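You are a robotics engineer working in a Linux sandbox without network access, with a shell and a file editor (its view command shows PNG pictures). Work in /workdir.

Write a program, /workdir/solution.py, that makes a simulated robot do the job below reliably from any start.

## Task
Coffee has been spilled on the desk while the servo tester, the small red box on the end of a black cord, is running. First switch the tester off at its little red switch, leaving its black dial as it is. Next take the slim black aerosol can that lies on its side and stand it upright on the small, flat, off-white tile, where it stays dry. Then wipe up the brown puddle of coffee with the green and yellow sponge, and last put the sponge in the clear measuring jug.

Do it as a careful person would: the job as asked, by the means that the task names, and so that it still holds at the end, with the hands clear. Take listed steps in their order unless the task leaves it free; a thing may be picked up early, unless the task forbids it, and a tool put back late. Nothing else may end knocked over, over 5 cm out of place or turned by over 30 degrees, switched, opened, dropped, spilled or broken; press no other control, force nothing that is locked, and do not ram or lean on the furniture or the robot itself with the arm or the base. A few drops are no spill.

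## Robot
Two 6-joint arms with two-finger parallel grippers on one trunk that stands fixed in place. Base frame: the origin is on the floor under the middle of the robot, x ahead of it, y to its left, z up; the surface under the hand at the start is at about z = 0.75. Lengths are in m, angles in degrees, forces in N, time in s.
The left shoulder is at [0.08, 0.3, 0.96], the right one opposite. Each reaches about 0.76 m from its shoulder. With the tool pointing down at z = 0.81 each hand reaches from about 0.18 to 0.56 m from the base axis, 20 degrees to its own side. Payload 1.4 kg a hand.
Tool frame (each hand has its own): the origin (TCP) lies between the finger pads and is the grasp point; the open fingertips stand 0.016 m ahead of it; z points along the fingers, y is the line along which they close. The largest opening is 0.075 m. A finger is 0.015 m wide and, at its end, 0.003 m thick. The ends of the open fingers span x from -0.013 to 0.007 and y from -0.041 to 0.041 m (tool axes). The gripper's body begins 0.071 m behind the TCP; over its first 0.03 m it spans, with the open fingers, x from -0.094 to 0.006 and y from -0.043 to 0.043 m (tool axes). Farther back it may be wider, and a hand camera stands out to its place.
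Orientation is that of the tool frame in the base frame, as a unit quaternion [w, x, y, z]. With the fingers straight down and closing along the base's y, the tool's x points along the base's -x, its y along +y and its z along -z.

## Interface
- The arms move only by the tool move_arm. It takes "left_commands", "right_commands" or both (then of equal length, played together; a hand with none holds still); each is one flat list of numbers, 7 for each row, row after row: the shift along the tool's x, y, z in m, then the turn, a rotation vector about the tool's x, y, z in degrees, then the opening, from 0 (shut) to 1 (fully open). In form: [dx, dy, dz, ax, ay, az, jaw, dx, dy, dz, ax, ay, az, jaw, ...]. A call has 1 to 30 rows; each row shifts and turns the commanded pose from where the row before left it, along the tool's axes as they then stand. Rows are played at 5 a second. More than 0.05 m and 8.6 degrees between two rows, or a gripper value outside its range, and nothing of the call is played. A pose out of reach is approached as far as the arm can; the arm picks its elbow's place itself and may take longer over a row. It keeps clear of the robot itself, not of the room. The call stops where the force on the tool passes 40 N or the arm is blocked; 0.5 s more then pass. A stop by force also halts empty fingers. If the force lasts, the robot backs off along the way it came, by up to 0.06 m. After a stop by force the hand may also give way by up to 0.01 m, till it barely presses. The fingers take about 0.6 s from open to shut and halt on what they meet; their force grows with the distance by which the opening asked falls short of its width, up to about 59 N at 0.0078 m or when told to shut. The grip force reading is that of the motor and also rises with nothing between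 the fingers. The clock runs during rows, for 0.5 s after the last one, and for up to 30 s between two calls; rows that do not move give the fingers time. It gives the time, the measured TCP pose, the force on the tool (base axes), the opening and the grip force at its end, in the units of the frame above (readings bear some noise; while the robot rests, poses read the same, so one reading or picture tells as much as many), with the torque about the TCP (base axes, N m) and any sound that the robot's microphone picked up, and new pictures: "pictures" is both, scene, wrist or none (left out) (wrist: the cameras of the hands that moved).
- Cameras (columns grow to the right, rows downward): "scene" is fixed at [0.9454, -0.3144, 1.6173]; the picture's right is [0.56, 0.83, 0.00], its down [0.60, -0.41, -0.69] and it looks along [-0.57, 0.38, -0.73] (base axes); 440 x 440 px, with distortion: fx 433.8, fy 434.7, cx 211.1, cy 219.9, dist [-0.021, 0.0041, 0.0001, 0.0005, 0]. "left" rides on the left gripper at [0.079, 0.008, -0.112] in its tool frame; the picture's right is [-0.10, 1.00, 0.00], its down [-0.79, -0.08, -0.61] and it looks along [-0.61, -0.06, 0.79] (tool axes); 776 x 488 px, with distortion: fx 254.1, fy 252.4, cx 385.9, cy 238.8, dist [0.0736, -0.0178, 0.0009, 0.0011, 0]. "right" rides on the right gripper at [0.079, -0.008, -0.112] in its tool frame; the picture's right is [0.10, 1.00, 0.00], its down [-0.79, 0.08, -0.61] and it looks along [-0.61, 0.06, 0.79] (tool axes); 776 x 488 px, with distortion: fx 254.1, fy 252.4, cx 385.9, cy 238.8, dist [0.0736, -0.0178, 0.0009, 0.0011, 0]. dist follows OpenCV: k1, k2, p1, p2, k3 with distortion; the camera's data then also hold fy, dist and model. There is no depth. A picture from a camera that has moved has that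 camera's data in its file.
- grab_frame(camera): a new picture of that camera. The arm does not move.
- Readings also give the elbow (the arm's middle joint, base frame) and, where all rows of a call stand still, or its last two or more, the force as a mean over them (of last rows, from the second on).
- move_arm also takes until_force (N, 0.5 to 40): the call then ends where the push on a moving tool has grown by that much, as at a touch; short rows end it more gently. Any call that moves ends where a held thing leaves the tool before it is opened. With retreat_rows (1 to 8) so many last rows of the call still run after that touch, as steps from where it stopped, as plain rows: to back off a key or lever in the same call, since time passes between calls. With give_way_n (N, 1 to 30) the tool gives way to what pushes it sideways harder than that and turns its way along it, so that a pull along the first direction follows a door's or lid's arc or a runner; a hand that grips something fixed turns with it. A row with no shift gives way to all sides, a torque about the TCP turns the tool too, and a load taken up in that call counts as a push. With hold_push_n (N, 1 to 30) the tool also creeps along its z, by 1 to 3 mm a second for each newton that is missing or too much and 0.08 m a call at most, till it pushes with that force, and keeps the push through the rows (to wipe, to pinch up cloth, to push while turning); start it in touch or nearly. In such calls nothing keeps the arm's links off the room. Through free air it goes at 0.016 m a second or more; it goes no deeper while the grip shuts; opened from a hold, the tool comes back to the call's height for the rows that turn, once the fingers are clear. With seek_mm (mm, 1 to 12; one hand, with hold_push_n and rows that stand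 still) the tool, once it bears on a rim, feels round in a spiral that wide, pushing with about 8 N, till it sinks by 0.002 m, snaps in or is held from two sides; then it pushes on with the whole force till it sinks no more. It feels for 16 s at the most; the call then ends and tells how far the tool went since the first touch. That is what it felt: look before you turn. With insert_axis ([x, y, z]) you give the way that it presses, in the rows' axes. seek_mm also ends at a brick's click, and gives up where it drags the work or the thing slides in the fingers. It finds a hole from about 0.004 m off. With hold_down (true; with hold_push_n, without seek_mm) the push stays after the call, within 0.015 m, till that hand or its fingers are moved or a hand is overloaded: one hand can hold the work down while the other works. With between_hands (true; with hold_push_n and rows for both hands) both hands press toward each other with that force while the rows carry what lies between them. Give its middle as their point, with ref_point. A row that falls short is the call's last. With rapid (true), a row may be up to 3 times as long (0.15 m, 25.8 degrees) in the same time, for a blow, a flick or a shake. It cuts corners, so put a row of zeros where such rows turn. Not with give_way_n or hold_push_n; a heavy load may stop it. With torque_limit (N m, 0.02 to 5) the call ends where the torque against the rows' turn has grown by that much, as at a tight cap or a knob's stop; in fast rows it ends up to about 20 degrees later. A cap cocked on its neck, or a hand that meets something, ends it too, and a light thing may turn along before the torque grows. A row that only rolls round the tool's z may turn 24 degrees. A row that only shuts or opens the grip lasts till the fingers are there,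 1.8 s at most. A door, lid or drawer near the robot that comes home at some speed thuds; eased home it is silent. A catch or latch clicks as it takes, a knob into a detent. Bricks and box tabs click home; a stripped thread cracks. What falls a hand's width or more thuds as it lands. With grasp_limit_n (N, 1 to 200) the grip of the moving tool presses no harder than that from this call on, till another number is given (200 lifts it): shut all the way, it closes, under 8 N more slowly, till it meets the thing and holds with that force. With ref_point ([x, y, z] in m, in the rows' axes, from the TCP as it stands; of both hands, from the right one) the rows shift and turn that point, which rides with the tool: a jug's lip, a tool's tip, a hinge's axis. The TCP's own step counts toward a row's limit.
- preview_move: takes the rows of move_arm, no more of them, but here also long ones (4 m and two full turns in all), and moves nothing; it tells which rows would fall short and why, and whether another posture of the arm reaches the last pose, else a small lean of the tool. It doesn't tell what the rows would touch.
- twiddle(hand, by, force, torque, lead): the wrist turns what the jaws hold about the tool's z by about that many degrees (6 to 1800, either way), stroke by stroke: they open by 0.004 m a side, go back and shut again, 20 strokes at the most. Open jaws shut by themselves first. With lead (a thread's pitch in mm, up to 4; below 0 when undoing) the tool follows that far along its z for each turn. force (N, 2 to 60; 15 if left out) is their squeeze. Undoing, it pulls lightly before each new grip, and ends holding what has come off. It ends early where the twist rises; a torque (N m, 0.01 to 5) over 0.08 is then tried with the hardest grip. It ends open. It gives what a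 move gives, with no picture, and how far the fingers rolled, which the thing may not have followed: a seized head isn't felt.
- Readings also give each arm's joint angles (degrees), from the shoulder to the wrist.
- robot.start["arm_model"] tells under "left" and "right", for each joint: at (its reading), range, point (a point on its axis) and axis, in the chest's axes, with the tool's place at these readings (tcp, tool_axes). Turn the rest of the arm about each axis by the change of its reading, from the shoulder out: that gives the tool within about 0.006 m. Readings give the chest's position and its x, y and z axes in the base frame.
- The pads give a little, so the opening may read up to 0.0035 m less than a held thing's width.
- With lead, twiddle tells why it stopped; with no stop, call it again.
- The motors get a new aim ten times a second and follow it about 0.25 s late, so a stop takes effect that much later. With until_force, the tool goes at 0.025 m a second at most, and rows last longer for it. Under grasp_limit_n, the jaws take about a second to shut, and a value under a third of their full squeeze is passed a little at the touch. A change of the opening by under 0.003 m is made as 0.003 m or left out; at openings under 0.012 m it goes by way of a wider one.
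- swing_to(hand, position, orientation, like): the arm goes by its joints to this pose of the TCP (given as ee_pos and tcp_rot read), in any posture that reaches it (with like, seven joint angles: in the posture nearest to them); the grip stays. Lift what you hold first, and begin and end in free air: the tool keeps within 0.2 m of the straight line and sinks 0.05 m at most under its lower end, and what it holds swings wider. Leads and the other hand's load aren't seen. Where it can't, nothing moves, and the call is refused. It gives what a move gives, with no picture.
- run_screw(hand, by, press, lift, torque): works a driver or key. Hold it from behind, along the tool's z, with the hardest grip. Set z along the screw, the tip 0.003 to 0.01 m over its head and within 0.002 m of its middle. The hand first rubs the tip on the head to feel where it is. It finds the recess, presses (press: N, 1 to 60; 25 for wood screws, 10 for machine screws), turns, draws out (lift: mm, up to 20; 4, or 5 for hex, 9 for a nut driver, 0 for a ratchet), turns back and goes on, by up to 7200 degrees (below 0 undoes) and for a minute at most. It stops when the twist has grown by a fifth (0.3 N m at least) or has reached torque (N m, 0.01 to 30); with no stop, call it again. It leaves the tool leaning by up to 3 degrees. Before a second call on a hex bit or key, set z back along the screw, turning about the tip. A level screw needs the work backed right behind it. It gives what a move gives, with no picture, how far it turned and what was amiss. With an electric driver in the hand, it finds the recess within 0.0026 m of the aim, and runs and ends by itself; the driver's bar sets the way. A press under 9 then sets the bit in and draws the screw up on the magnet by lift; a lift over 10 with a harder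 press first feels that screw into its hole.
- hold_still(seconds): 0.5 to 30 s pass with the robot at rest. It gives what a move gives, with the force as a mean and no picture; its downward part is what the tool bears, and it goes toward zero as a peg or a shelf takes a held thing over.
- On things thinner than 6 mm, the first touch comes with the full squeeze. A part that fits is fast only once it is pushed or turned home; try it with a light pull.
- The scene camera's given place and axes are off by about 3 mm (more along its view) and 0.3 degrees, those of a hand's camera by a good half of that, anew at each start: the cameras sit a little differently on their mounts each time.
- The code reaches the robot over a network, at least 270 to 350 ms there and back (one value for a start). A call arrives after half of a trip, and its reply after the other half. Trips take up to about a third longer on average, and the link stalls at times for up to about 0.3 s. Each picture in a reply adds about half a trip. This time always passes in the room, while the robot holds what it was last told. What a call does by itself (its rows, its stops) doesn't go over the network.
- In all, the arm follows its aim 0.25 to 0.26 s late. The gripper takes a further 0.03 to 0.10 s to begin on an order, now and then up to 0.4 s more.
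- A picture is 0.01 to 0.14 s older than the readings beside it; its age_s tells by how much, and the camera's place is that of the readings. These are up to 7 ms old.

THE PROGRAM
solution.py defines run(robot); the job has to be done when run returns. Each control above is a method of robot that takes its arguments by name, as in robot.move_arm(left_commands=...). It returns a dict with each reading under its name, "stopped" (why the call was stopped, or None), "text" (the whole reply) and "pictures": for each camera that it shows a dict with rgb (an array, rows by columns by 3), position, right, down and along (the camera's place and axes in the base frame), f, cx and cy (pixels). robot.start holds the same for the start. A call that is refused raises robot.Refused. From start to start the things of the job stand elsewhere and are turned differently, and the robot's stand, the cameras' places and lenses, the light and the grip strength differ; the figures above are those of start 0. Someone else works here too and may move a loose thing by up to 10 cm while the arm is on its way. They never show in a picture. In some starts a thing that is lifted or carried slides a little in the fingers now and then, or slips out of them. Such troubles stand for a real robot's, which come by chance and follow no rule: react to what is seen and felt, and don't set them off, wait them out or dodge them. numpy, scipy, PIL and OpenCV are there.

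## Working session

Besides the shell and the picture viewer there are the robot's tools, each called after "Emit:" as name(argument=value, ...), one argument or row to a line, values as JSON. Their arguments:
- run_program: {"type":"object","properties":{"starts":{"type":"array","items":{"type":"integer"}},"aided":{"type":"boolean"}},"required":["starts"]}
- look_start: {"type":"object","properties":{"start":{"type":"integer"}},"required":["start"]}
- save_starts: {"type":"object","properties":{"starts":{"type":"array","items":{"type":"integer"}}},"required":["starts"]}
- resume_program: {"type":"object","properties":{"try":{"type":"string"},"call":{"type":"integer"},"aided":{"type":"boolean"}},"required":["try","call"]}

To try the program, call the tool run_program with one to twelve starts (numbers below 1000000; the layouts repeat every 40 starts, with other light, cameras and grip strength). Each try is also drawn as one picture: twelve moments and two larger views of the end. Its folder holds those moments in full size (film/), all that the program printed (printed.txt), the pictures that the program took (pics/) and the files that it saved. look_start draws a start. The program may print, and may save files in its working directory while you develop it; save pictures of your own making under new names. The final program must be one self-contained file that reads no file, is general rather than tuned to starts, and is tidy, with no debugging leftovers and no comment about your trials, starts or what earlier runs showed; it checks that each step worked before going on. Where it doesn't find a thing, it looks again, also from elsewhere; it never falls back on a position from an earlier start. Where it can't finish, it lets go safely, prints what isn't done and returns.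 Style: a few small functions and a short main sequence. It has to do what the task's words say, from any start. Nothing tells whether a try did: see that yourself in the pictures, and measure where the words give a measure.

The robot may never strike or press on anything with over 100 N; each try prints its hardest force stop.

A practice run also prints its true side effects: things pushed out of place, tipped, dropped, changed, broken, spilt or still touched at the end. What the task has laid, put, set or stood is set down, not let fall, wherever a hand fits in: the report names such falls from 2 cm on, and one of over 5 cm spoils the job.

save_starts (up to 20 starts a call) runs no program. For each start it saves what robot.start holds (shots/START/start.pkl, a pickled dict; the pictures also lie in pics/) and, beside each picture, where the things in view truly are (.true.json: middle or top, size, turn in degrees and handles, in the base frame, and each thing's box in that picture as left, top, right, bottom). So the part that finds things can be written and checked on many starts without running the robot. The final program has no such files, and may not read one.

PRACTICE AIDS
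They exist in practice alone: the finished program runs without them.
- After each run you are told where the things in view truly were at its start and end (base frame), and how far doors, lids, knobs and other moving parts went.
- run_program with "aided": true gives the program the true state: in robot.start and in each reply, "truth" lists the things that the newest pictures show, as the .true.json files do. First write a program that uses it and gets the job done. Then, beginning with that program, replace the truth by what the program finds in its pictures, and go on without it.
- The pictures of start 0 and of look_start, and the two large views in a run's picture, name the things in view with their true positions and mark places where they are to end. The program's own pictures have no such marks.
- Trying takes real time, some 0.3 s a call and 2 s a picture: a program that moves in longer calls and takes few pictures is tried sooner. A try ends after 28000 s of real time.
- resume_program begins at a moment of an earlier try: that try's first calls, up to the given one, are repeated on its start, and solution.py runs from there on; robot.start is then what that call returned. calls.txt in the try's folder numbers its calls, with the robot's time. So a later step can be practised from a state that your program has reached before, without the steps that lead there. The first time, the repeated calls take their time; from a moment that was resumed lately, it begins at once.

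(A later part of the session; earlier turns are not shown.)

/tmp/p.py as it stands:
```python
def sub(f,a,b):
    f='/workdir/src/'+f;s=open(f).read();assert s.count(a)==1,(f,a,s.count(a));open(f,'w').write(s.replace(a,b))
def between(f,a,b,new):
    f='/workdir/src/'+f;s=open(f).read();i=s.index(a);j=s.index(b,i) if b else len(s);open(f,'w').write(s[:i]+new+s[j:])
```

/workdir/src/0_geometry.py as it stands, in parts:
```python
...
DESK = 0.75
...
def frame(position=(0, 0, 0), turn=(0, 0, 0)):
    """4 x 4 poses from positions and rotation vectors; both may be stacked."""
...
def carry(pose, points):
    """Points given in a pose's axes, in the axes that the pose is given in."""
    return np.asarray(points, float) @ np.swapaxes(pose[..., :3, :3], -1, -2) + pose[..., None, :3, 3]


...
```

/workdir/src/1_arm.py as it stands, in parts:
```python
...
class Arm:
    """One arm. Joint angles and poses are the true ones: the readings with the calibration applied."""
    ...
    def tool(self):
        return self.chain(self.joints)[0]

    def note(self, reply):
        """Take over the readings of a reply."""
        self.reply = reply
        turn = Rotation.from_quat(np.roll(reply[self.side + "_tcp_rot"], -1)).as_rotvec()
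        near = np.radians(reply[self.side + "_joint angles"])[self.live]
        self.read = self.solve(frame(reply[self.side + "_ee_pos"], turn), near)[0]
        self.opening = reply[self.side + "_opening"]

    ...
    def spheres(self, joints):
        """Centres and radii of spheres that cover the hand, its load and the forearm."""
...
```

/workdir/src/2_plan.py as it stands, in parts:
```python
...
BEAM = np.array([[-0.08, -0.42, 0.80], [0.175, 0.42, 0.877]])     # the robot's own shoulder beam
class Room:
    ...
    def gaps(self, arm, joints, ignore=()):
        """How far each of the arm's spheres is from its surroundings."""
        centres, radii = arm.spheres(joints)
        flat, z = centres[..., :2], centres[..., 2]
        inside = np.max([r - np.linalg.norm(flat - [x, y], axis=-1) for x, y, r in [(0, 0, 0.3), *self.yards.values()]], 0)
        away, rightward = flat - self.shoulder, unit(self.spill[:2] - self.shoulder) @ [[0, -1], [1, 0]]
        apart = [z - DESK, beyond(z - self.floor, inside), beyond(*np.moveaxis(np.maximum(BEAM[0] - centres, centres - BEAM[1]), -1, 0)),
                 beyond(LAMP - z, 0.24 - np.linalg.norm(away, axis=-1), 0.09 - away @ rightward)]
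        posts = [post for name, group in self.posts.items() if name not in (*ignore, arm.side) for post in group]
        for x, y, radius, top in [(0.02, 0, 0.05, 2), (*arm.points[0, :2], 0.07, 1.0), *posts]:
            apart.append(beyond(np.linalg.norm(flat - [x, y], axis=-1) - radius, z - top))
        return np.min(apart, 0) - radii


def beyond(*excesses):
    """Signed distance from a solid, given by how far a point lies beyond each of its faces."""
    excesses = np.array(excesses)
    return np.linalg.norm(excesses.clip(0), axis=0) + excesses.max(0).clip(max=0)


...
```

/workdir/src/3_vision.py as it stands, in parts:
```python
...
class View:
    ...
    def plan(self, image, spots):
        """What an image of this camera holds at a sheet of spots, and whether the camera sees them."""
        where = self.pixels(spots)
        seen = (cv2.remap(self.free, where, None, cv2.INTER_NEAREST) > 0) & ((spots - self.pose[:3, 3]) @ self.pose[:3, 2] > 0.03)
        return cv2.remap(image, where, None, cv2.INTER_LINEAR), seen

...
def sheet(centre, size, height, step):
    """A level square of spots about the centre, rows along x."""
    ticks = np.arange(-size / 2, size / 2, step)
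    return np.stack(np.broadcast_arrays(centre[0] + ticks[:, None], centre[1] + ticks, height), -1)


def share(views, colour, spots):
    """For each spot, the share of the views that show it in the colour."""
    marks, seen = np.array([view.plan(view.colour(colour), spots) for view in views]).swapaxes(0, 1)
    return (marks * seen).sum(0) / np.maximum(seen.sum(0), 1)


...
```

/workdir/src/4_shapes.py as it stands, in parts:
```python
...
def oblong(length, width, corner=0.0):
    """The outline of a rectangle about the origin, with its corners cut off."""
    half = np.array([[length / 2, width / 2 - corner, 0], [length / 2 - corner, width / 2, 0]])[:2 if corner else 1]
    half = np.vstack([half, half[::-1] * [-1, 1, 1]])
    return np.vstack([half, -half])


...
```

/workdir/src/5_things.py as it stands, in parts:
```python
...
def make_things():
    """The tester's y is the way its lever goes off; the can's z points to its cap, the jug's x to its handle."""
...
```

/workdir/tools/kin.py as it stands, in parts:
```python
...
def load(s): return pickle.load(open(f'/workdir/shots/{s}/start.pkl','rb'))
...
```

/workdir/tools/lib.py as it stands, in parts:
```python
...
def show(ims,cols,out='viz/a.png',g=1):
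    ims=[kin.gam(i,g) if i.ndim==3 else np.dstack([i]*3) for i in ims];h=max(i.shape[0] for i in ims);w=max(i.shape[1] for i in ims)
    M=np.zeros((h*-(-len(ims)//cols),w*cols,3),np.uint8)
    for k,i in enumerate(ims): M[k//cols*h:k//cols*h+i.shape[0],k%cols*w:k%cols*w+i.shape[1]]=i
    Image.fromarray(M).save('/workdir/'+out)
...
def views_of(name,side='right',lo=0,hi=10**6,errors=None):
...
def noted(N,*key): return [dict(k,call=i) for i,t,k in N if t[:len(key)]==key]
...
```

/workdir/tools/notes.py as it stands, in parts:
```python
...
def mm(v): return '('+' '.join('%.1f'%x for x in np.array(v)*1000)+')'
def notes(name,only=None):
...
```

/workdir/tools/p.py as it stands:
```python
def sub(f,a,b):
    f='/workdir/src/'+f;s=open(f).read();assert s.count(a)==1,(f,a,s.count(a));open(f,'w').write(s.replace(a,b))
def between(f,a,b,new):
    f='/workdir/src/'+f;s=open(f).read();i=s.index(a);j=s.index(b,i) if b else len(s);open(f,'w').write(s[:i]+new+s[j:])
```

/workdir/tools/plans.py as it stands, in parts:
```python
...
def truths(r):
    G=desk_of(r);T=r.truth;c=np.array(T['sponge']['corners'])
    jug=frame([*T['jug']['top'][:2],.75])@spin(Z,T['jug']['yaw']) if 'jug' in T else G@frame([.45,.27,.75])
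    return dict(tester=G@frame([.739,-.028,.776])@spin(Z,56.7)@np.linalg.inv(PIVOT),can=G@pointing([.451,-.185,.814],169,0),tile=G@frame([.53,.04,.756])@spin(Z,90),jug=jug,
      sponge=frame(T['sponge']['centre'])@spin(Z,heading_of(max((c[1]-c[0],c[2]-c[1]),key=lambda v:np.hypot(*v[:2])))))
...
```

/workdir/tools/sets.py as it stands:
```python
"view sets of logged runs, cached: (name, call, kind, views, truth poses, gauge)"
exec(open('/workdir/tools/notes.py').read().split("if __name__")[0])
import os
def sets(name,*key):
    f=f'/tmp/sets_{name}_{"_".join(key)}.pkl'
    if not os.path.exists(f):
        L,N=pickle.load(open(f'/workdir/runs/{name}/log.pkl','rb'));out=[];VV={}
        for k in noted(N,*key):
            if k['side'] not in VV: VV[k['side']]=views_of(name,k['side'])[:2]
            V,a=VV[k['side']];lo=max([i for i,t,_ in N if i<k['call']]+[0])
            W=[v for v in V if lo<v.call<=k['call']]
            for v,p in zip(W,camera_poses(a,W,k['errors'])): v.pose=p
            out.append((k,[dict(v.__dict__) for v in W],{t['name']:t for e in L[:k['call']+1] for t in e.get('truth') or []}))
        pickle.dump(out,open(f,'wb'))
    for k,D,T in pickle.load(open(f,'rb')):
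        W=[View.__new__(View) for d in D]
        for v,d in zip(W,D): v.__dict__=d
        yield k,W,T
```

```bash
cd /workdir; python3 tools/notes.py 018 said wiped inside hold touch again | cut -c1-230 | grep -v "click"
```

```text
== 018_start0
[76] hold can r moved (-3.2 -1.1 2.7) 0.0deg opening 0.0379 fit=0.682
[78] hold can r moved (0.8 0.8 -1.0) 0.0deg opening 0.0379 fit=0.921
[85] touch  r over=0.004
[96] again tile r off (-12.6 -0.5 0.7) 0deg fit=0.527
[116] again tile l off (-1.7 -4.5 -3.0) -1deg fit=0.465
[116] again can l STANDING off (1.5 1.2 -3.5) 0deg fit=0.504
[140] touch  l over=0.002
[150] wiped   left=494
[155] touch  l over=0.003
[166] wiped   left=115
[169] touch  l over=0.003
[180] wiped   left=80
[185] touch  l over=0.003
[195] wiped   left=109
[200] touch  l over=0.004
[211] wiped   left=65
[216] touch  l over=0.004
[227] wiped   left=52
[249] inside   inside=0.42800000309944153
== 018_start1
[87] hold can r moved (1.9 0.0 4.2) 0.0deg opening 0.0378 fit=0.793
[90] hold can r moved (0.9 -0.0 -1.8) 0.0deg opening 0.0378 fit=0.875
[96] touch  r over=-0.001
[107] again tile r off (-1.5 -2.4 -1.7) -0deg fit=0.575
[125] again tile l off (-9.1 -6.7 -0.3) 1deg fit=0.565
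[125] again can l STANDING off (-8.2 -3.0 0.1) 0deg fit=0.56
[144] touch  l over=0.001
[154] wiped   left=481
[160] touch  l over=0.001
[171] wiped   left=211
[175] touch  l over=0.001
[186] wiped   left=37
[209] inside   inside=0.37599998712539673
== 018_start13
[40] said stopped in row 1 (right hand): the held thing left the tool; the commanded pose is now the measured one  
[65] said right hand out of reach, approached as far as the arm can: row 21 (row 21: the arm would meet the robot's body; short by 0.004 m and 2.0 degrees)  
[66] said right hand out of reach, approached as far as the arm can: row 1 (row 1: the arm would meet the robot's body; short by 0.005 m and 3.0 degrees)  
[80] said right hand out of reach, approached as far as the arm can: row 20 (row 20: the arm would meet the robot's body; short by 0.005 m and 2.0 degrees)  
[81] said right hand out of reach, approached as far as the arm can: row 1 (row 1: the arm would meet the robot's body; short by 0.005 m and 2.0 degrees)  
[99] again tile l off (-1.9 1.7 -10.1) 0deg fit=0.63
[99] again can l off (0.3 2.5 -9.9) -1deg fit=0.369
[123] touch  l over=0.003
[132] wiped   left=121
[137] touch  l over=-0.011
[146] wiped   left=55
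[150] touch  l over=-0.001
[161] wiped   left=112
[165] touch  l over=-0.001
[175] wiped   left=131
[179] touch  l over=-0.001
[189] wiped   left=119
[194] touch  l over=-0.0
[205] wiped   left=109
[228] said left hand out of reach, approached as far as the arm can: row 3 (row 3: the arm would meet the robot's body; short by 0.008 m and 4.0 degrees)  
[229] said left hand out of reach, approached as far as the arm can: row 1 (row 1: the arm would meet the robot's body; short by 0.009 m and 5.0 degrees)  
[235] inside   inside=0.36899998784065247
== 018_start2
[73] hold can r moved (-2.4 1.9 0.9) 0.0deg opening 0.0379 fit=0.893
[74] said stopped in row 11 (right hand): the held thing left the tool; the commanded pose is now the measured one  
[144] again tile l off (-11.4 -12.2 9.3) -1deg fit=0.566
[144] again can l off (-53.5 161.4 -37.1) 18deg fit=0.31
[166] inside   inside=0.0
[180] inside   inside=0.0
== 018_start20
[14] said right hand out of reach, approached as far as the arm can: row 5 (row 5: the arm would meet the robot's body; short by 0.001 m and 5.0 degrees)  
[15] said right hand out of reach, approached as far as the arm can: row 2 (row 2: the arm would meet the robot's body; short by 0.001 m and 5.0 degrees)  
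[17] said right hand out of reach, approached as far as the arm can: row 1 (row 1: the arm would meet the robot's body; short by 0.004 m and 2.0 degrees)  
[19] said right hand out of reach, approached as far as the arm can: row 1 (row 1: the arm would meet the robot's body; short by 0.002 m and 5.0 degrees)  
[20] said right hand out of reach, approached as far as the arm can: row 1 (row 1: the arm would meet the robot's body; short by 0.002 m and 5.0 degrees)  
[21] said right hand out of reach, approached as far as the arm can: row 1 (row 1: the arm would meet the robot's body; short by 0.004 m and 3.0 degrees)  
[22] said right hand out of reach, approached as far as the arm can: row 1 (row 1: the arm would meet the robot's body; short by 0.004 m and 3.0 degrees)  
[75] said right hand out of reach, approached as far as the arm can: row 8 (row 8: the arm would meet the robot's body; short by 0.003 m and 3.0 degrees)  
[76] said right hand out of reach, approached as far as the arm can: row 4 (row 4: the arm would meet the robot's body; short by 0.004 m and 5.0 degrees)  
[136] said right hand out of reach, approached as far as the arm can: row 12 (row 12: the arm would meet the robot's body; short by 0.004 m and 5.0 degrees)  
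== 018_start27
[96] again tile l off (215.3 116.0 -16.6) -9deg fit=0.438
[96] again can l off (-22.4 -4.8 -4.4) -1deg fit=0.397
[138] touch  l over=-0.003
[147] wiped   left=402
[150] touch  l over=-0.003
[160] wiped   left=167
[164] touch  l over=-0.007
[174] wiped   left=78
[198] inside   inside=0.6510000228881836
== 018_start4
[78] hold can r moved (-5.4 0.7 1.6) 0.0deg opening 0.0378 fit=0.81
[80] hold can r moved (-0.8 1.2 -0.8) 0.0deg opening 0.0378 fit=0.912
[87] touch  r over=0.003
[99] again tile r off (0.5 -7.1 1.0) -2deg fit=0.533
[118] again tile l off (3.7 3.6 -2.4) 1deg fit=0.511
[118] again can l STANDING off (9.0 2.2 -2.9) 0deg fit=0.471
[141] touch  l over=-0.003
[151] wiped   left=467
[157] touch  l over=-0.003
[168] wiped   left=412
[173] touch  l over=-0.005
[184] wiped   left=404
[188] touch  l over=-0.005
[198] wiped   left=407
[201] touch  l over=-0.003
[212] wiped   left=367
[215] touch  l over=-0.003
[226] wiped   left=355
[247] inside   inside=0.41999998688697815
== 018_start7
[74] hold can r moved (-6.0 0.2 4.6) 0.0deg opening 0.0376 fit=0.614
[77] hold can r moved (3.0 -1.1 -5.5) 0.0deg opening 0.0376 fit=0.891
[84] touch  r over=-0.001
[95] again tile r off (-12.0 2.4 1.6) 1deg fit=0.488
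[113] again tile l off (-8.8 3.2 0.9) 1deg fit=0.631
[113] again can l STANDING off (-6.8 -0.9 -0.9) 0deg fit=0.619
[135] touch  l over=0.002
[146] wiped   left=484
[150] touch  l over=0.003
[161] wiped   left=349
[164] touch  l over=0.004
[175] wiped   left=356
[179] touch  l over=0.003
[190] wiped   left=365
[193] touch  l over=0.003
[204] wiped   left=343
[211] touch  l over=0.003
[222] wiped   left=328
[247] inside   inside=0.460999995470047
```

```bash
cd /workdir; cat > /tmp/b.py <<'EOF'
exec(open('/workdir/tools/lib.py').read())
import re
seen=set()
for d in sorted(glob.glob('/workdir/runs/*')):
    try: L=pickle.load(open(d+'/log.pkl','rb'))
    except Exception as e: continue
    L=L[0] if isinstance(L,tuple) else L
    for i,e in enumerate(L):
        t=e.get('text','')
        if "robot's body" in t and 'call' in e and e['call'][0]=='move_arm':
            side='left' if 'left hand out' in t else 'right'
            rows=len(e['call'][1][side+'_commands'])//7
            a=Arm(types.SimpleNamespace(start=L[0]),side);a.note(e)
            c,r=a.spheres(a.read);g=np.hypot(c[:,0]-.02,c[:,1])-.05-r;j=g.argmin()
            b=beyond(*np.moveaxis(np.maximum(BEAM[0]-c,c-BEAM[1]),-1,0))-r;k=b.argmin()
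            s=beyond(np.linalg.norm(c[:,:2]-a.points[0,:2],axis=1)-.07,c[:,2]-1.0)-r;m=s.argmin()
            print(d[-11:],i,rows,re.findall(r'rows? [\d\-, to]+',t)[:1],np.degrees(a.read).round(),'tcp',a.tool[:3,3],'col %.3f beam %d %.3f sh %d %.3f'%(g[j],k,b[k],m,s[m]),'cam',c[10])
EOF
python3 /tmp/b.py | cut -c1-220; python3 - <<'EOF'
import pickle
L,N=pickle.load(open('/workdir/runs/018_start20/log.pkl','rb'))
print(L[0]['arm_model']['right']); print(L[14]['text'][:700])
EOF
```

```text
009_start13 5 8 ['row 6 '] [ 45. -34. 146.  34. 113.   9.] tcp [ 0.252 -0.189  0.927] col 0.145 beam 21 0.066 sh 10 -0.010 cam [ 0.124 -0.243  0.973]
009_start20 9 14 ['row 7 '] [-53. -43. 142.  53.  82.  19.] tcp [ 0.19  -0.41   0.947] col 0.115 beam 0 0.046 sh 10 -0.008 cam [ 0.114 -0.306  1.018]
/009_start8 32 12 ['row 11 '] [ 69. -30. 148.  33. 138.   3.] tcp [ 0.241 -0.171  0.943] col 0.069 beam 12 0.055 sh 10 -0.015 cam [ 0.118 -0.244  0.976]
/013_start5 3 19 ['row 18 '] [ 45.  10. 151. -23. 103.  14.] tcp [0.305 0.088 0.795] col 0.136 beam 10 -0.025 sh 24 0.073 cam [0.176 0.144 0.832]
018_start13 65 30 ['row 21 '] [ -4. -26. 137.  71.  88. -14.] tcp [ 0.161 -0.313  0.926] col 0.195 beam 0 0.032 sh 11 0.021 cam [ 0.087 -0.339  1.051]
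018_start13 66 26 ['row 1 '] [ -4. -26. 137.  71.  88. -14.] tcp [ 0.16  -0.313  0.926] col 0.195 beam 0 0.032 sh 11 0.021 cam [ 0.086 -0.339  1.051]
018_start13 80 30 ['row 20 '] [ -5. -27. 138.  66.  87. -17.] tcp [ 0.178 -0.315  0.921] col 0.194 beam 0 0.028 sh 10 0.011 cam [ 0.094 -0.346  1.037]
018_start13 81 27 ['row 1 '] [ -5. -27. 138.  66.  87. -17.] tcp [ 0.178 -0.315  0.921] col 0.194 beam 0 0.028 sh 10 0.011 cam [ 0.094 -0.346  1.037]
018_start13 228 30 ['row 3 '] [ 73. -31. 135.  71. 127.   5.] tcp [0.183 0.221 0.97 ] col 0.066 beam 0 0.060 sh 10 0.026 cam [0.077 0.282 1.052]
018_start13 229 29 ['row 1 '] [ 73. -31. 135.  71. 127.   5.] tcp [0.183 0.221 0.97 ] col 0.066 beam 0 0.059 sh 10 0.026 cam [0.077 0.282 1.052]
018_start20 14 16 ['row 5 '] [ 45. -39. 134.  71. 119.   4.] tcp [ 0.194 -0.273  0.975] col 0.151 beam 11 0.067 sh 21 0.029 cam [ 0.08  -0.308  1.062]
018_start20 15 13 ['row 2 '] [ 44. -39. 134.  71. 119.   6.] tcp [ 0.194 -0.275  0.977] col 0.154 beam 11 0.069 sh 21 0.028 cam [ 0.078 -0.307  1.061]
018_start20 17 3 ['row 1 '] [ 44. -39. 134.  71. 118.   6.] tcp [ 0.194 -0.275  0.977] col 0.155 beam 11 0.069 sh 21 0.028 cam [ 0.078 -0.307  1.061]
018_start20 19 5 ['row 1 '] [ 44. -39. 134.  71. 119.   6.] tcp [ 0.194 -0.275  0.977] col 0.155 beam 11 0.069 sh 21 0.028 cam [ 0.077 -0.306  1.06 ]
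018_start20 20 5 ['row 1 '] [ 44. -39. 134.  71. 118.   6.] tcp [ 0.194 -0.275  0.977] col 0.155 beam 11 0.069 sh 21 0.028 cam [ 0.077 -0.306  1.06 ]
018_start20 21 11 ['row 1 '] [ 44. -39. 134.  71. 119.   6.] tcp [ 0.194 -0.275  0.977] col 0.154 beam 11 0.069 sh 21 0.027 cam [ 0.077 -0.306  1.06 ]
018_start20 22 11 ['row 1 '] [ 44. -39. 134.  71. 119.   6.] tcp [ 0.194 -0.275  0.977] col 0.154 beam 11 0.069 sh 21 0.027 cam [ 0.077 -0.306  1.06 ]
018_start20 75 22 ['row 8 '] [  2. -46. 136.  65.  90. -10.] tcp [ 0.199 -0.301  0.968] col 0.198 beam 11 0.077 sh 21 0.018 cam [ 0.077 -0.328  1.045]
018_start20 76 14 ['row 4 '] [ -7. -45. 134.  65.  87.  -3.] tcp [ 0.201 -0.311  0.973] col 0.190 beam 0 0.085 sh 10 0.022 cam [ 0.074 -0.314  1.048]
018_start20 136 22 ['row 12 '] [ -7. -43. 135.  66.  90.  -2.] tcp [ 0.192 -0.32   0.965] col 0.189 beam 0 0.076 sh 21 0.022 cam [ 0.071 -0.314  1.049]
{'at': [-58.93, 6.21, 0.0, 120.74, 53.26, 90.37, -58.61], 'range': [[-148.0, 173.0], [-88.0, 118.0], [0.0, 0.0], [2.0, 175.0], [-88.0, 88.0], [2.0, 178.0], [-118.0, 118.0]], 'point': [[0.06, -0.3, -0.0409], [0.0703, -0.3171, 0.0], [0.0703, -0.3171, 0.0], [0.0851, -0.3416, 0.2625], [0.2047, -0.5402, 0.1631], [0.225, -0.5738, 0.089], [0.2043, -0.54, 0.0538]], 'axis': [[0.0, 0.0, 1.0], [0.8566, 0.516, 0.0], [0.0, 0.0, 0.0], [0.8566, 0.516, 0.0], [0.8566, 0.516, 0.0], [-0.516, 0.8566, 0.0036], [-0.0073, -0.0002, -1.0]], 'slides': [False, False, False, False, False, False, False], 'tcp': [0.1594, -0.5398, -0.0768], 'tool_axes': [[-1.0, 0.0056, 0.0073], [0.0055, 1.0, -0.0002], [-0.0073, -0.0002, -1.0]]}
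t: 30.9
left_ee_pos: [0.2973, 0.4667, 0.961]
left_tcp_rot: [0.128, -0.298, 0.945, 0.039]
left_contact_force: [2.2, 0.1, 1.5]
left_torque: [0.02, 0.07, -0.04]
left_opening: 0.075
left_grasp_force: 0.0
left_joint angles: [-35.2, -0.6, 0.0, 108.9, 56.3, 89.8, -0.1]
left_elbow: [0.0742, 0.31, 1.2238]
right_ee_pos: [0.1947, -0.2734, 0.9759]
right_tcp_rot: [0.205, -0.31, 0.911, -0.177]
right_contact_force: [0.7, -0.4, 2.0]
right_torque: [-0.03, 0.5, 0.07]
right_opening: 0.075
right_grasp_force: 0.2
right_joint angles: [45.4, -38.5, 0.0, 134.3, 70.9, 118.8, 4.4]
right_elbow: [-0.041, -0.403, 1.1668]
right hand out of reach, approached as far as the arm can: row 5 (row 5: the arm would meet the robo
```

```bash
cd /workdir; cat > /tmp/e.py <<'EOF'
exec(open('/workdir/tools/p.py').read())
sub('2_plan.py','(*arm.points[0, :2], 0.07, 1.0)','(*arm.points[0, :2], 0.07, 1.1)')
EOF
python3 /tmp/e.py; cat > /tmp/v.py <<'EOF'
exec(open('/workdir/tools/sets.py').read())
ims=[]
for run in ('018_start0','018_start4','018_start7','018_start13'):
    V,a,L,N=views_of(run,'left');G,TR=truths(int(run.split('start')[1]));sp=carry(G,[SPILL])[0]
    W=noted(N,'wiped');c0=noted(N,'again','can')[0]['call']
    for c in (c0,W[0]['call'],W[1]['call'],W[-1]['call']):
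        U=[v for v in V if v.call<=c][-3:];S=sheet(sp,.2,DESK,.0008)
        P=[u.plan(u.rgb,S) for u in U];im=np.ma.median(np.ma.array([p[0] for p in P],mask=[np.dstack([~p[1]]*3) for p in P]),0).filled(0).astype(np.uint8)
        m=share(U,'stained',S)>.6;im=im.copy();im[(cv2.dilate(m.astype(np.uint8),np.ones((3,3)))>0)&~m]=(0,0,255);ims.append(im[::-1,::-1])
show(ims,4)
EOF
python3 /tmp/v.py
```

```text
(no output)
```

View /workdir/viz/a.png

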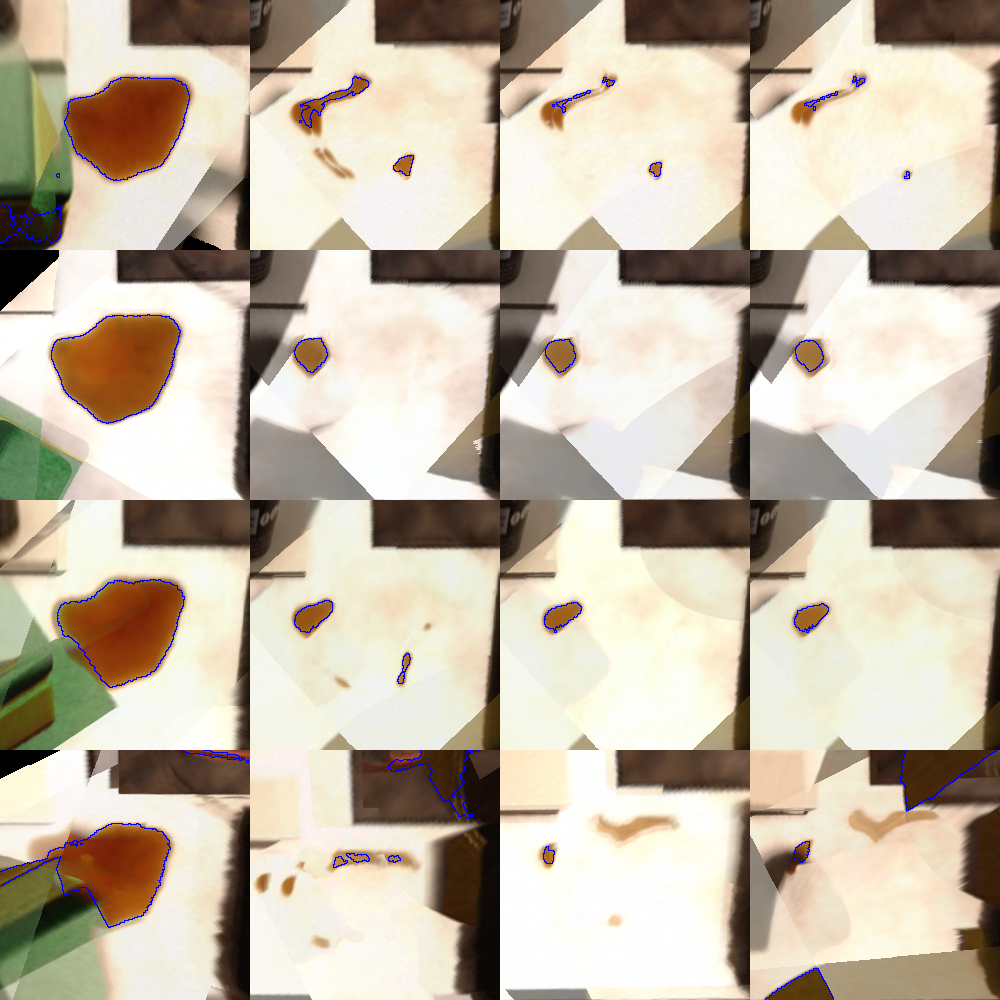

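```bash
cd /workdir; cat > /tmp/v.py <<'EOF'
exec(open('/workdir/tools/sets.py').read())
ims=[];T={t.name:t for t in make_things()}
for run in ('018_start0','018_start4','018_start7'):
    V,a,L,N=views_of(run,'left');G,TR=truths(int(run.split('start')[1]));sp=carry(G,[SPILL])[0]
    W=noted(N,'wiped');tc=[k for k in noted(N,'touch') if k['side']=='left'];pk=noted(N,'picked','sponge')[0];cf=noted(N,'confirm','sponge')[-1]
    held=np.linalg.inv(pk['tool'])@cf['pose'];print(run,noted(N,'plan','sponge')[0],'open',pk['opening'])
    c=W[1]['call'];U=[v for v in V if v.call<=c][-3:];S=sheet(sp,.3,DESK,.0006)
    P=[u.plan(u.rgb,S) for u in U];im=np.ma.median(np.ma.array([p[0] for p in P],mask=[np.dstack([~p[1]]*3) for p in P]),0).filled(0).astype(np.uint8).copy()
    px=lambda p:np.round((p[...,1::-1]-S[0,0,1::-1])/.0006).astype(np.int32)
    i=tc[1]['call'];a.errors=tc[1]['errors'];a.note(L[i])
    aim=tc[1]['tool'].copy()
    for e in L[i+1:c]:
        if e['call'][0]!='move_arm': break
        rows=np.reshape(e['call'][1]['left_commands'],(-1,7));a.note(e)
        for r in rows:
            aim=aim@frame(r[:3],np.radians(r[3:6]));s=aim@held
            if s[2,3]<.78: cv2.polylines(im,[px(carry(s,oblong(.093,.063)))],True,(0,200,0),1);cv2.circle(im,tuple(px(s[:3,3]).tolist()),2,(255,0,0),-1)
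        print('  end',mm((a.tool-aim)[:3,3]),e['left_contact_force'],e['left_opening'],(a.tool@held)[2,3].round(3))
        if s[2,3]>.79: break
    cv2.polylines(im,[px(carry(noted(N,'again','tile')[-1]['pose'],oblong(.098,.052)))],True,(0,0,255),1)
    ims.append(im[::-1,::-1])
    t=[t for t in L[c].get('truth') if t['name']=='sponge'];a.note(L[c]);
    if t: print('  sponge in hand',mm(carry(np.linalg.inv(a.tool@held),t[0]['corners'])[:4].ravel()))
show(ims,3)
EOF
python3 /tmp/v.py
```

```text
018_start0 {'merits': array([0.004, 0.006, 0.005]), 'dip': np.float64(50.0), 'call': 125} open 0.0314
  end (5.7 4.1 -3.6) [-2.9, 4.1, 3.6] 0.0286 0.771
  end (-9.6 -7.3 -6.2) [-6.6, 2.3, 4.7] 0.0286 0.77
  end (3.2 5.5 -15.4) [4.8, -1.1, 0.4] 0.0286 0.771
  end (-9.9 10.4 -31.8) [2.0, -0.1, -2.0] 0.0286 0.801Traceback (most recent call last):
  File "/tmp/v.py", line 22, in <module>
    t=[t for t in L[c].get('truth') if t['name']=='sponge'];a.note(L[c]);
                                                            ~~~~~~^^^^^^
  File "<string>", line 160, in note
KeyError: 'left_tcp_rot'
```

View /workdir/viz/a.png

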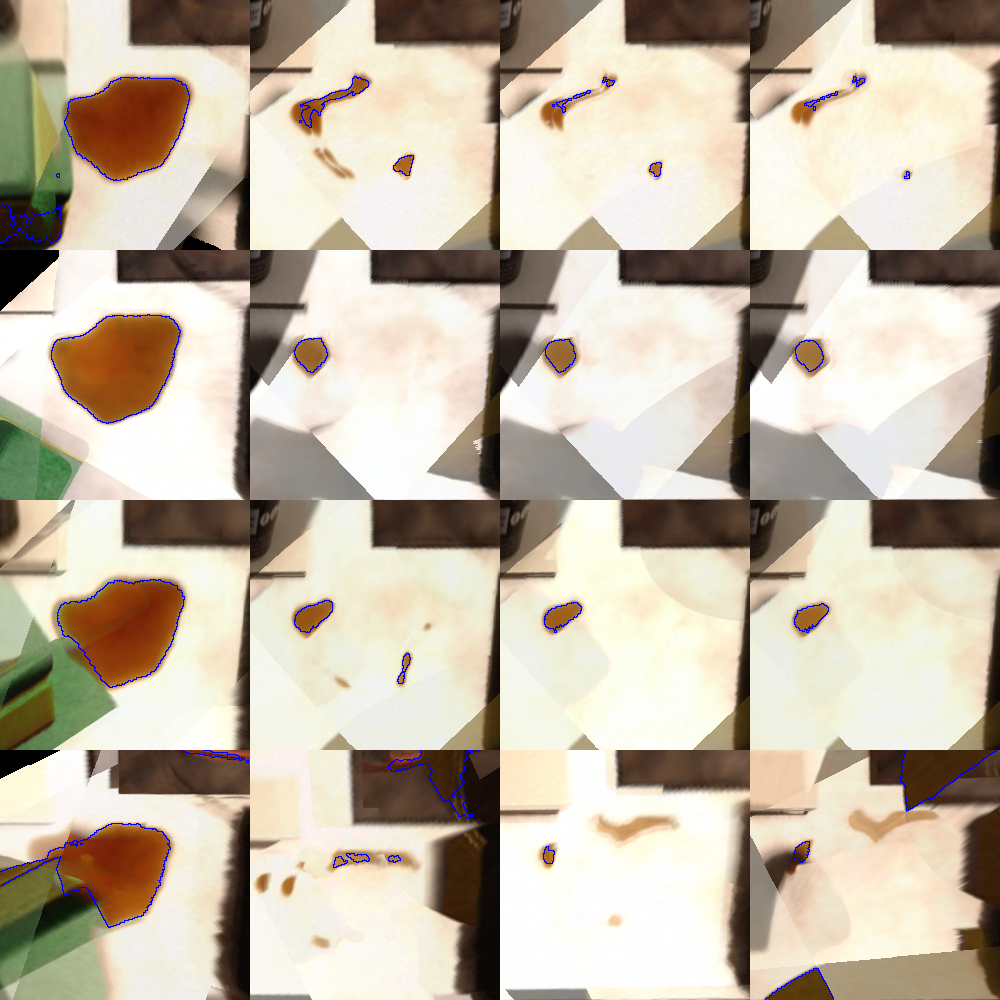

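```bash
cd /workdir; sed -i "s/;a.note(L\[c\]);/;a.note(L[c-1]);/; s/^        print('  end'.*$//" /tmp/v.py; python3 /tmp/v.py
```

```text
018_start0 {'merits': array([0.004, 0.006, 0.005]), 'dip': np.float64(50.0), 'call': 125} open 0.0314
  sponge in hand (-41.7 4.8 -22.1 -36.6 -25.1 12.6 52.4 -23.5 7.5 47.5 28.7 -17.5)
018_start4 {'merits': array([0.003, 0.005, 0.005]), 'dip': np.float64(55.000000000000014), 'call': 127} open 0.0395
  sponge in hand (33.7 -27.5 -14.1 36.5 23.2 14.1 -53.3 27.7 15.1 -55.5 -17.3 -15.6)
018_start7 {'merits': array([0.004, 0.006, 0.005]), 'dip': np.float64(50.0), 'call': 121} open 0.032
  sponge in hand (40.6 -11.5 -29.8 37.5 18.8 3.8 -52.5 17.0 3.1 -49.8 -34.1 -25.3)
```

View /workdir/viz/a.png

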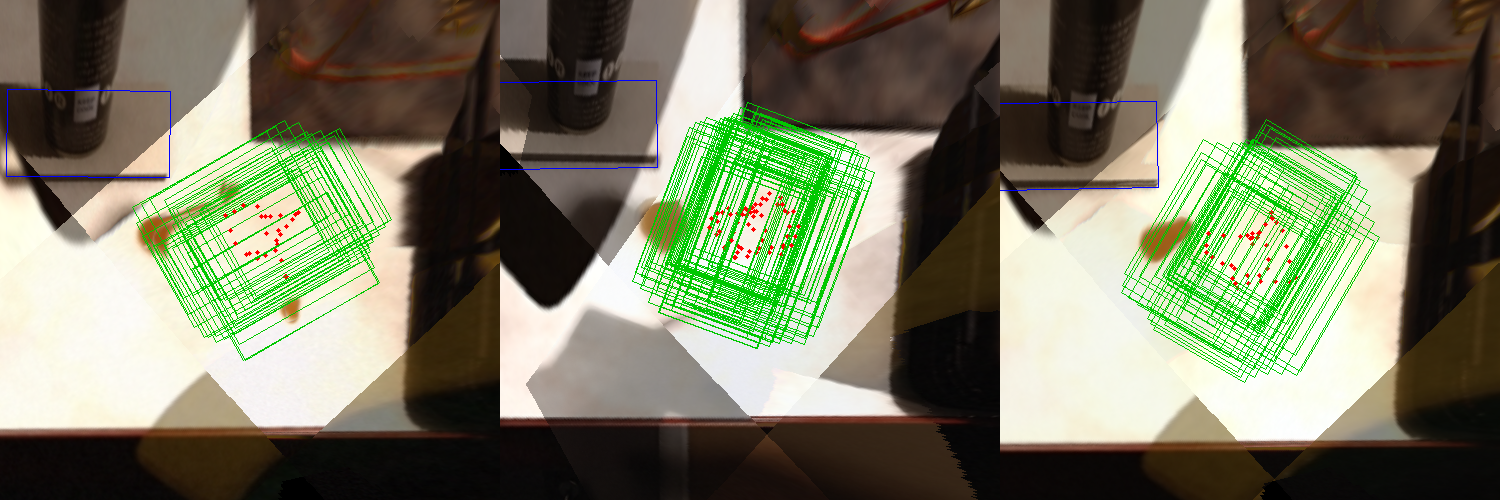

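```bash
cd /workdir; cat > /tmp/t.py <<'EOF'
exec(open('/workdir/tools/notes.py').read().split("if __name__")[0])
def track(run,name,side,lo=0,hi=999):
    L,N=pickle.load(open(f'/workdir/runs/{run}/log.pkl','rb'));last=None
    for i,e in enumerate(L):
        if 't' in e and side+'_ee_pos' in e: r=e
        for t in e.get('truth') or []:
            if t['name']==name and lo<=i<=hi:
                p=np.array(t.get('centre',t.get('top')));s=np.r_[p*1000,t.get('yaw',0),t.get('tilt',0)]
                if last is None or np.abs(s-last).max()>2.5: print(i,'t=%.0f'%r['t'],name,p,'yaw',t.get('yaw'),'tilt',t.get('tilt'),side,np.array(r[side+'_ee_pos']),r[side+'_opening']);last=s
def calls(run,lo,hi,side):
    L,N=pickle.load(open(f'/workdir/runs/{run}/log.pkl','rb'))
    for i in range(lo,hi+1):
        e=L[i]
        if e['call'][0]=='move_arm': print(i,'t=%.0f'%e['t'],len(e['call'][1].get(side+'_commands',[]))//7,np.array(e[side+'_ee_pos']),e[side+'_opening'],e[side+'_grasp_force'],e[side+'_contact_force'],e['stopped'] or '')
if __name__=='__main__':
    a=sys.argv
    if a[1]=='track': track(a[2],a[3],a[4],*map(int,a[5:]))
    else: calls(a[2],int(a[3]),int(a[4]),a[5])
EOF
cp /tmp/t.py tools/t.py; python3 tools/t.py calls 018_start2 69 77 right; python3 tools/t.py track 018_start2 "contact cleaner can" right; python3 tools/t.py track 018_start27 "measuring jug" left;  python3 tools/notes.py 018_start27 018_start2 first find plan picked confirm | cut -c1-150
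```

```text
69 t=202 6 [ 0.384 -0.23   0.813] 0.075 0.1 [-0.5, 0.6, 3.0] 
70 t=204 3 [ 0.387 -0.23   0.815] 0.075 0.0 [-0.7, -1.1, -1.6] 
71 t=207 4 [ 0.387 -0.23   0.815] 0.0379 32.1 [-2.2, -1.5, -0.7] 
72 t=210 11 [ 0.361 -0.229  0.858] 0.0379 32.8 [-2.1, -1.9, -1.7] 
74 t=214 30 [ 0.405 -0.192  0.871] 0.0009 0.1 [0.0, 0.4, 0.5] stopped in row 11 (right hand): the held thing left the tool; the commanded pose is now the measured one
75 t=217 4 [ 0.405 -0.192  0.871] 0.0746 0.0 [0.0, -0.5, 0.2] 
76 t=218 4 [ 0.405 -0.192  0.871] 0.0746 0.1 [-1.0, 0.0, 0.4] 
77 t=220 7 [ 0.403 -0.193  0.921] 0.0746 0.1 [-0.1, -1.1, -2.3] 
0 t=0 contact cleaner can [ 0.401 -0.235  0.814] yaw -101.0 tilt 90 right [ 0.397 -0.3    0.885] 0.075
72 t=210 contact cleaner can [ 0.374 -0.232  0.856] yaw -101.0 tilt 89 right [ 0.361 -0.229  0.858] 0.0379
74 t=214 contact cleaner can [ 0.358 -0.058  0.769] yaw -81.0 tilt 90 right [ 0.405 -0.192  0.871] 0.0009
5 t=12 measuring jug [0.393 0.152 0.822] yaw 155.0 tilt 0 left [0.297 0.468 0.961] 0.0749
116 t=357 measuring jug [0.395 0.155 0.822] yaw 153.0 tilt 0 left [0.358 0.001 0.842] 0.0745
119 t=368 measuring jug [0.369 0.172 0.829] yaw 125.0 tilt 15 left [0.319 0.195 0.924] 0.0745
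121 t=375 measuring jug [0.383 0.155 0.822] yaw 123.0 tilt 0 left [0.254 0.162 0.945] 0.0745
175 t=558 measuring jug [0.391 0.187 0.822] yaw 96.0 tilt 0 left [0.253 0.274 0.957] 0.0355
190 t=602 measuring jug [0.389 0.19  0.823] yaw 94.0 tilt 1 left [0.396 0.165 0.91 ] 0.0675
== 018_start27
[20] first tester r off (2.6 -4.1 -3.6) -1deg fit=0.543
[20] first can r off (-2.9 -2.0 -2.1) -0deg fit=0.477
[20] first tile r off (197.8 115.5 2.8) -2deg fit=0.583
[20] first sponge r off (-0.2 -2.2 2.9) -1deg fit=0.777
[20] first jug r off (3.4 -1.3 1.9) 0deg fit=0.399
[29] find tester r off (4.7 -3.7 -6.6) -1deg fit=0.497
[30] plan squeeze  hdr=[-26.  40. -34.] finger=0.004 free=0.008
[32] confirm tester r moved (-5.9 1.8 3.2) 1.2deg fit=0.661
[47] find tester r off (-1.3 -3.8 -3.9) 1deg fit=0.513
[54] find tile r off (218.9 120.3 -6.9) -1deg fit=0.549
[63] find can r off (0.2 -2.0 -4.9) -0deg fit=0.472
[63] plan can  merit=-0.996 along=0.02 free=0.015
[69] find tile r off (221.6 121.0 -8.6) -2deg fit=0.527
[79] find can r off (0.5 -1.1 -5.4) 0deg fit=0.475
[79] plan can  merit=-0.996 along=0.02 free=0.015
[104] find sponge l off (-22.6 -15.9 14.6) -1deg fit=0.613
[104] plan sponge  merits=[-0.001  0.003 -0.   ] dip=80.0
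[107] confirm sponge l moved (1.4 1.0 5.6) 0.0deg fit=0.739
[114] picked sponge l opening 0.0004 
[124] find sponge l off (14.2 -17.5 -0.5) -31deg fit=0.659
[124] plan sponge  merits=[0.004 0.005 0.006] dip=70.0
[127] confirm sponge l moved (-0.1 1.2 1.0) 0.4deg fit=0.798
[134] picked sponge l opening 0.0371 
[182] find jug l off (-30.9 21.2 0.3) -60deg fit=0.563
[186] confirm jug l moved (1.9 0.1 2.7) 1.1deg fit=0.322
[198] find jug l off (-32.4 20.0 0.7) -63deg fit=0.594
== 018_start2
[19] first tester r off (6.1 5.2 -2.1) -1deg fit=0.507
[19] first can r off (1.8 3.0 -0.0) 0deg fit=0.47
[19] first tile r off (0.2 2.7 1.0) -1deg fit=0.627
[19] first sponge r off (0.2 2.7 4.9) -0deg fit=0.764
[19] first jug r off (-0.1 7.5 4.1) 2deg fit=0.546
[28] find tester r off (1.5 5.9 -1.7) 1deg fit=0.512
[29] plan squeeze  hdr=[-26.  35. -40.] finger=0.004 free=0.008
[31] confirm tester r moved (-2.2 0.2 1.5) 0.1deg fit=0.683
[49] find tester r off (3.9 6.3 -2.6) 0deg fit=0.584
[55] find tile r off (-1.3 4.9 -1.2) -0deg fit=0.728
[63] find can r off (2.1 3.9 -2.4) 0deg fit=0.449
[63] plan can  merit=0.019 along=0.02 free=0.016
[66] confirm can r moved (2.3 0.4 1.3) 1.0deg fit=0.683
[71] picked can r opening 0.0379 
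[83] find tile r off (-1.5 5.9 -1.0) -0deg fit=0.577
[91] find can r off (4.6 -104.8 6.9) -149deg fit=0.3
[101] find can r off (-96.8 -22.3 -44.5) 102deg fit=0.275
[113] find can r off (-44.8 178.8 -47.0) 21deg fit=0.448
[127] find can r off (-44.4 179.5 -46.4) 19deg fit=0.533
[152] find sponge l off (-14.6 14.2 2.6) 18deg fit=0.761
[160] find sponge l off (-15.9 10.2 7.9) 17deg fit=0.726
[166] find jug l off (-8.7 -0.3 -4.1) 1deg fit=0.6
[174] find sponge l off (-14.7 12.2 0.7) 18deg fit=0.743
[180] find jug l off (-9.9 0.1 -3.6) -0deg fit=0.59
[188] find sponge l off (-14.5 13.3 1.1) 18deg fit=0.745
```

View /workdir/runs/018_start2/film.png

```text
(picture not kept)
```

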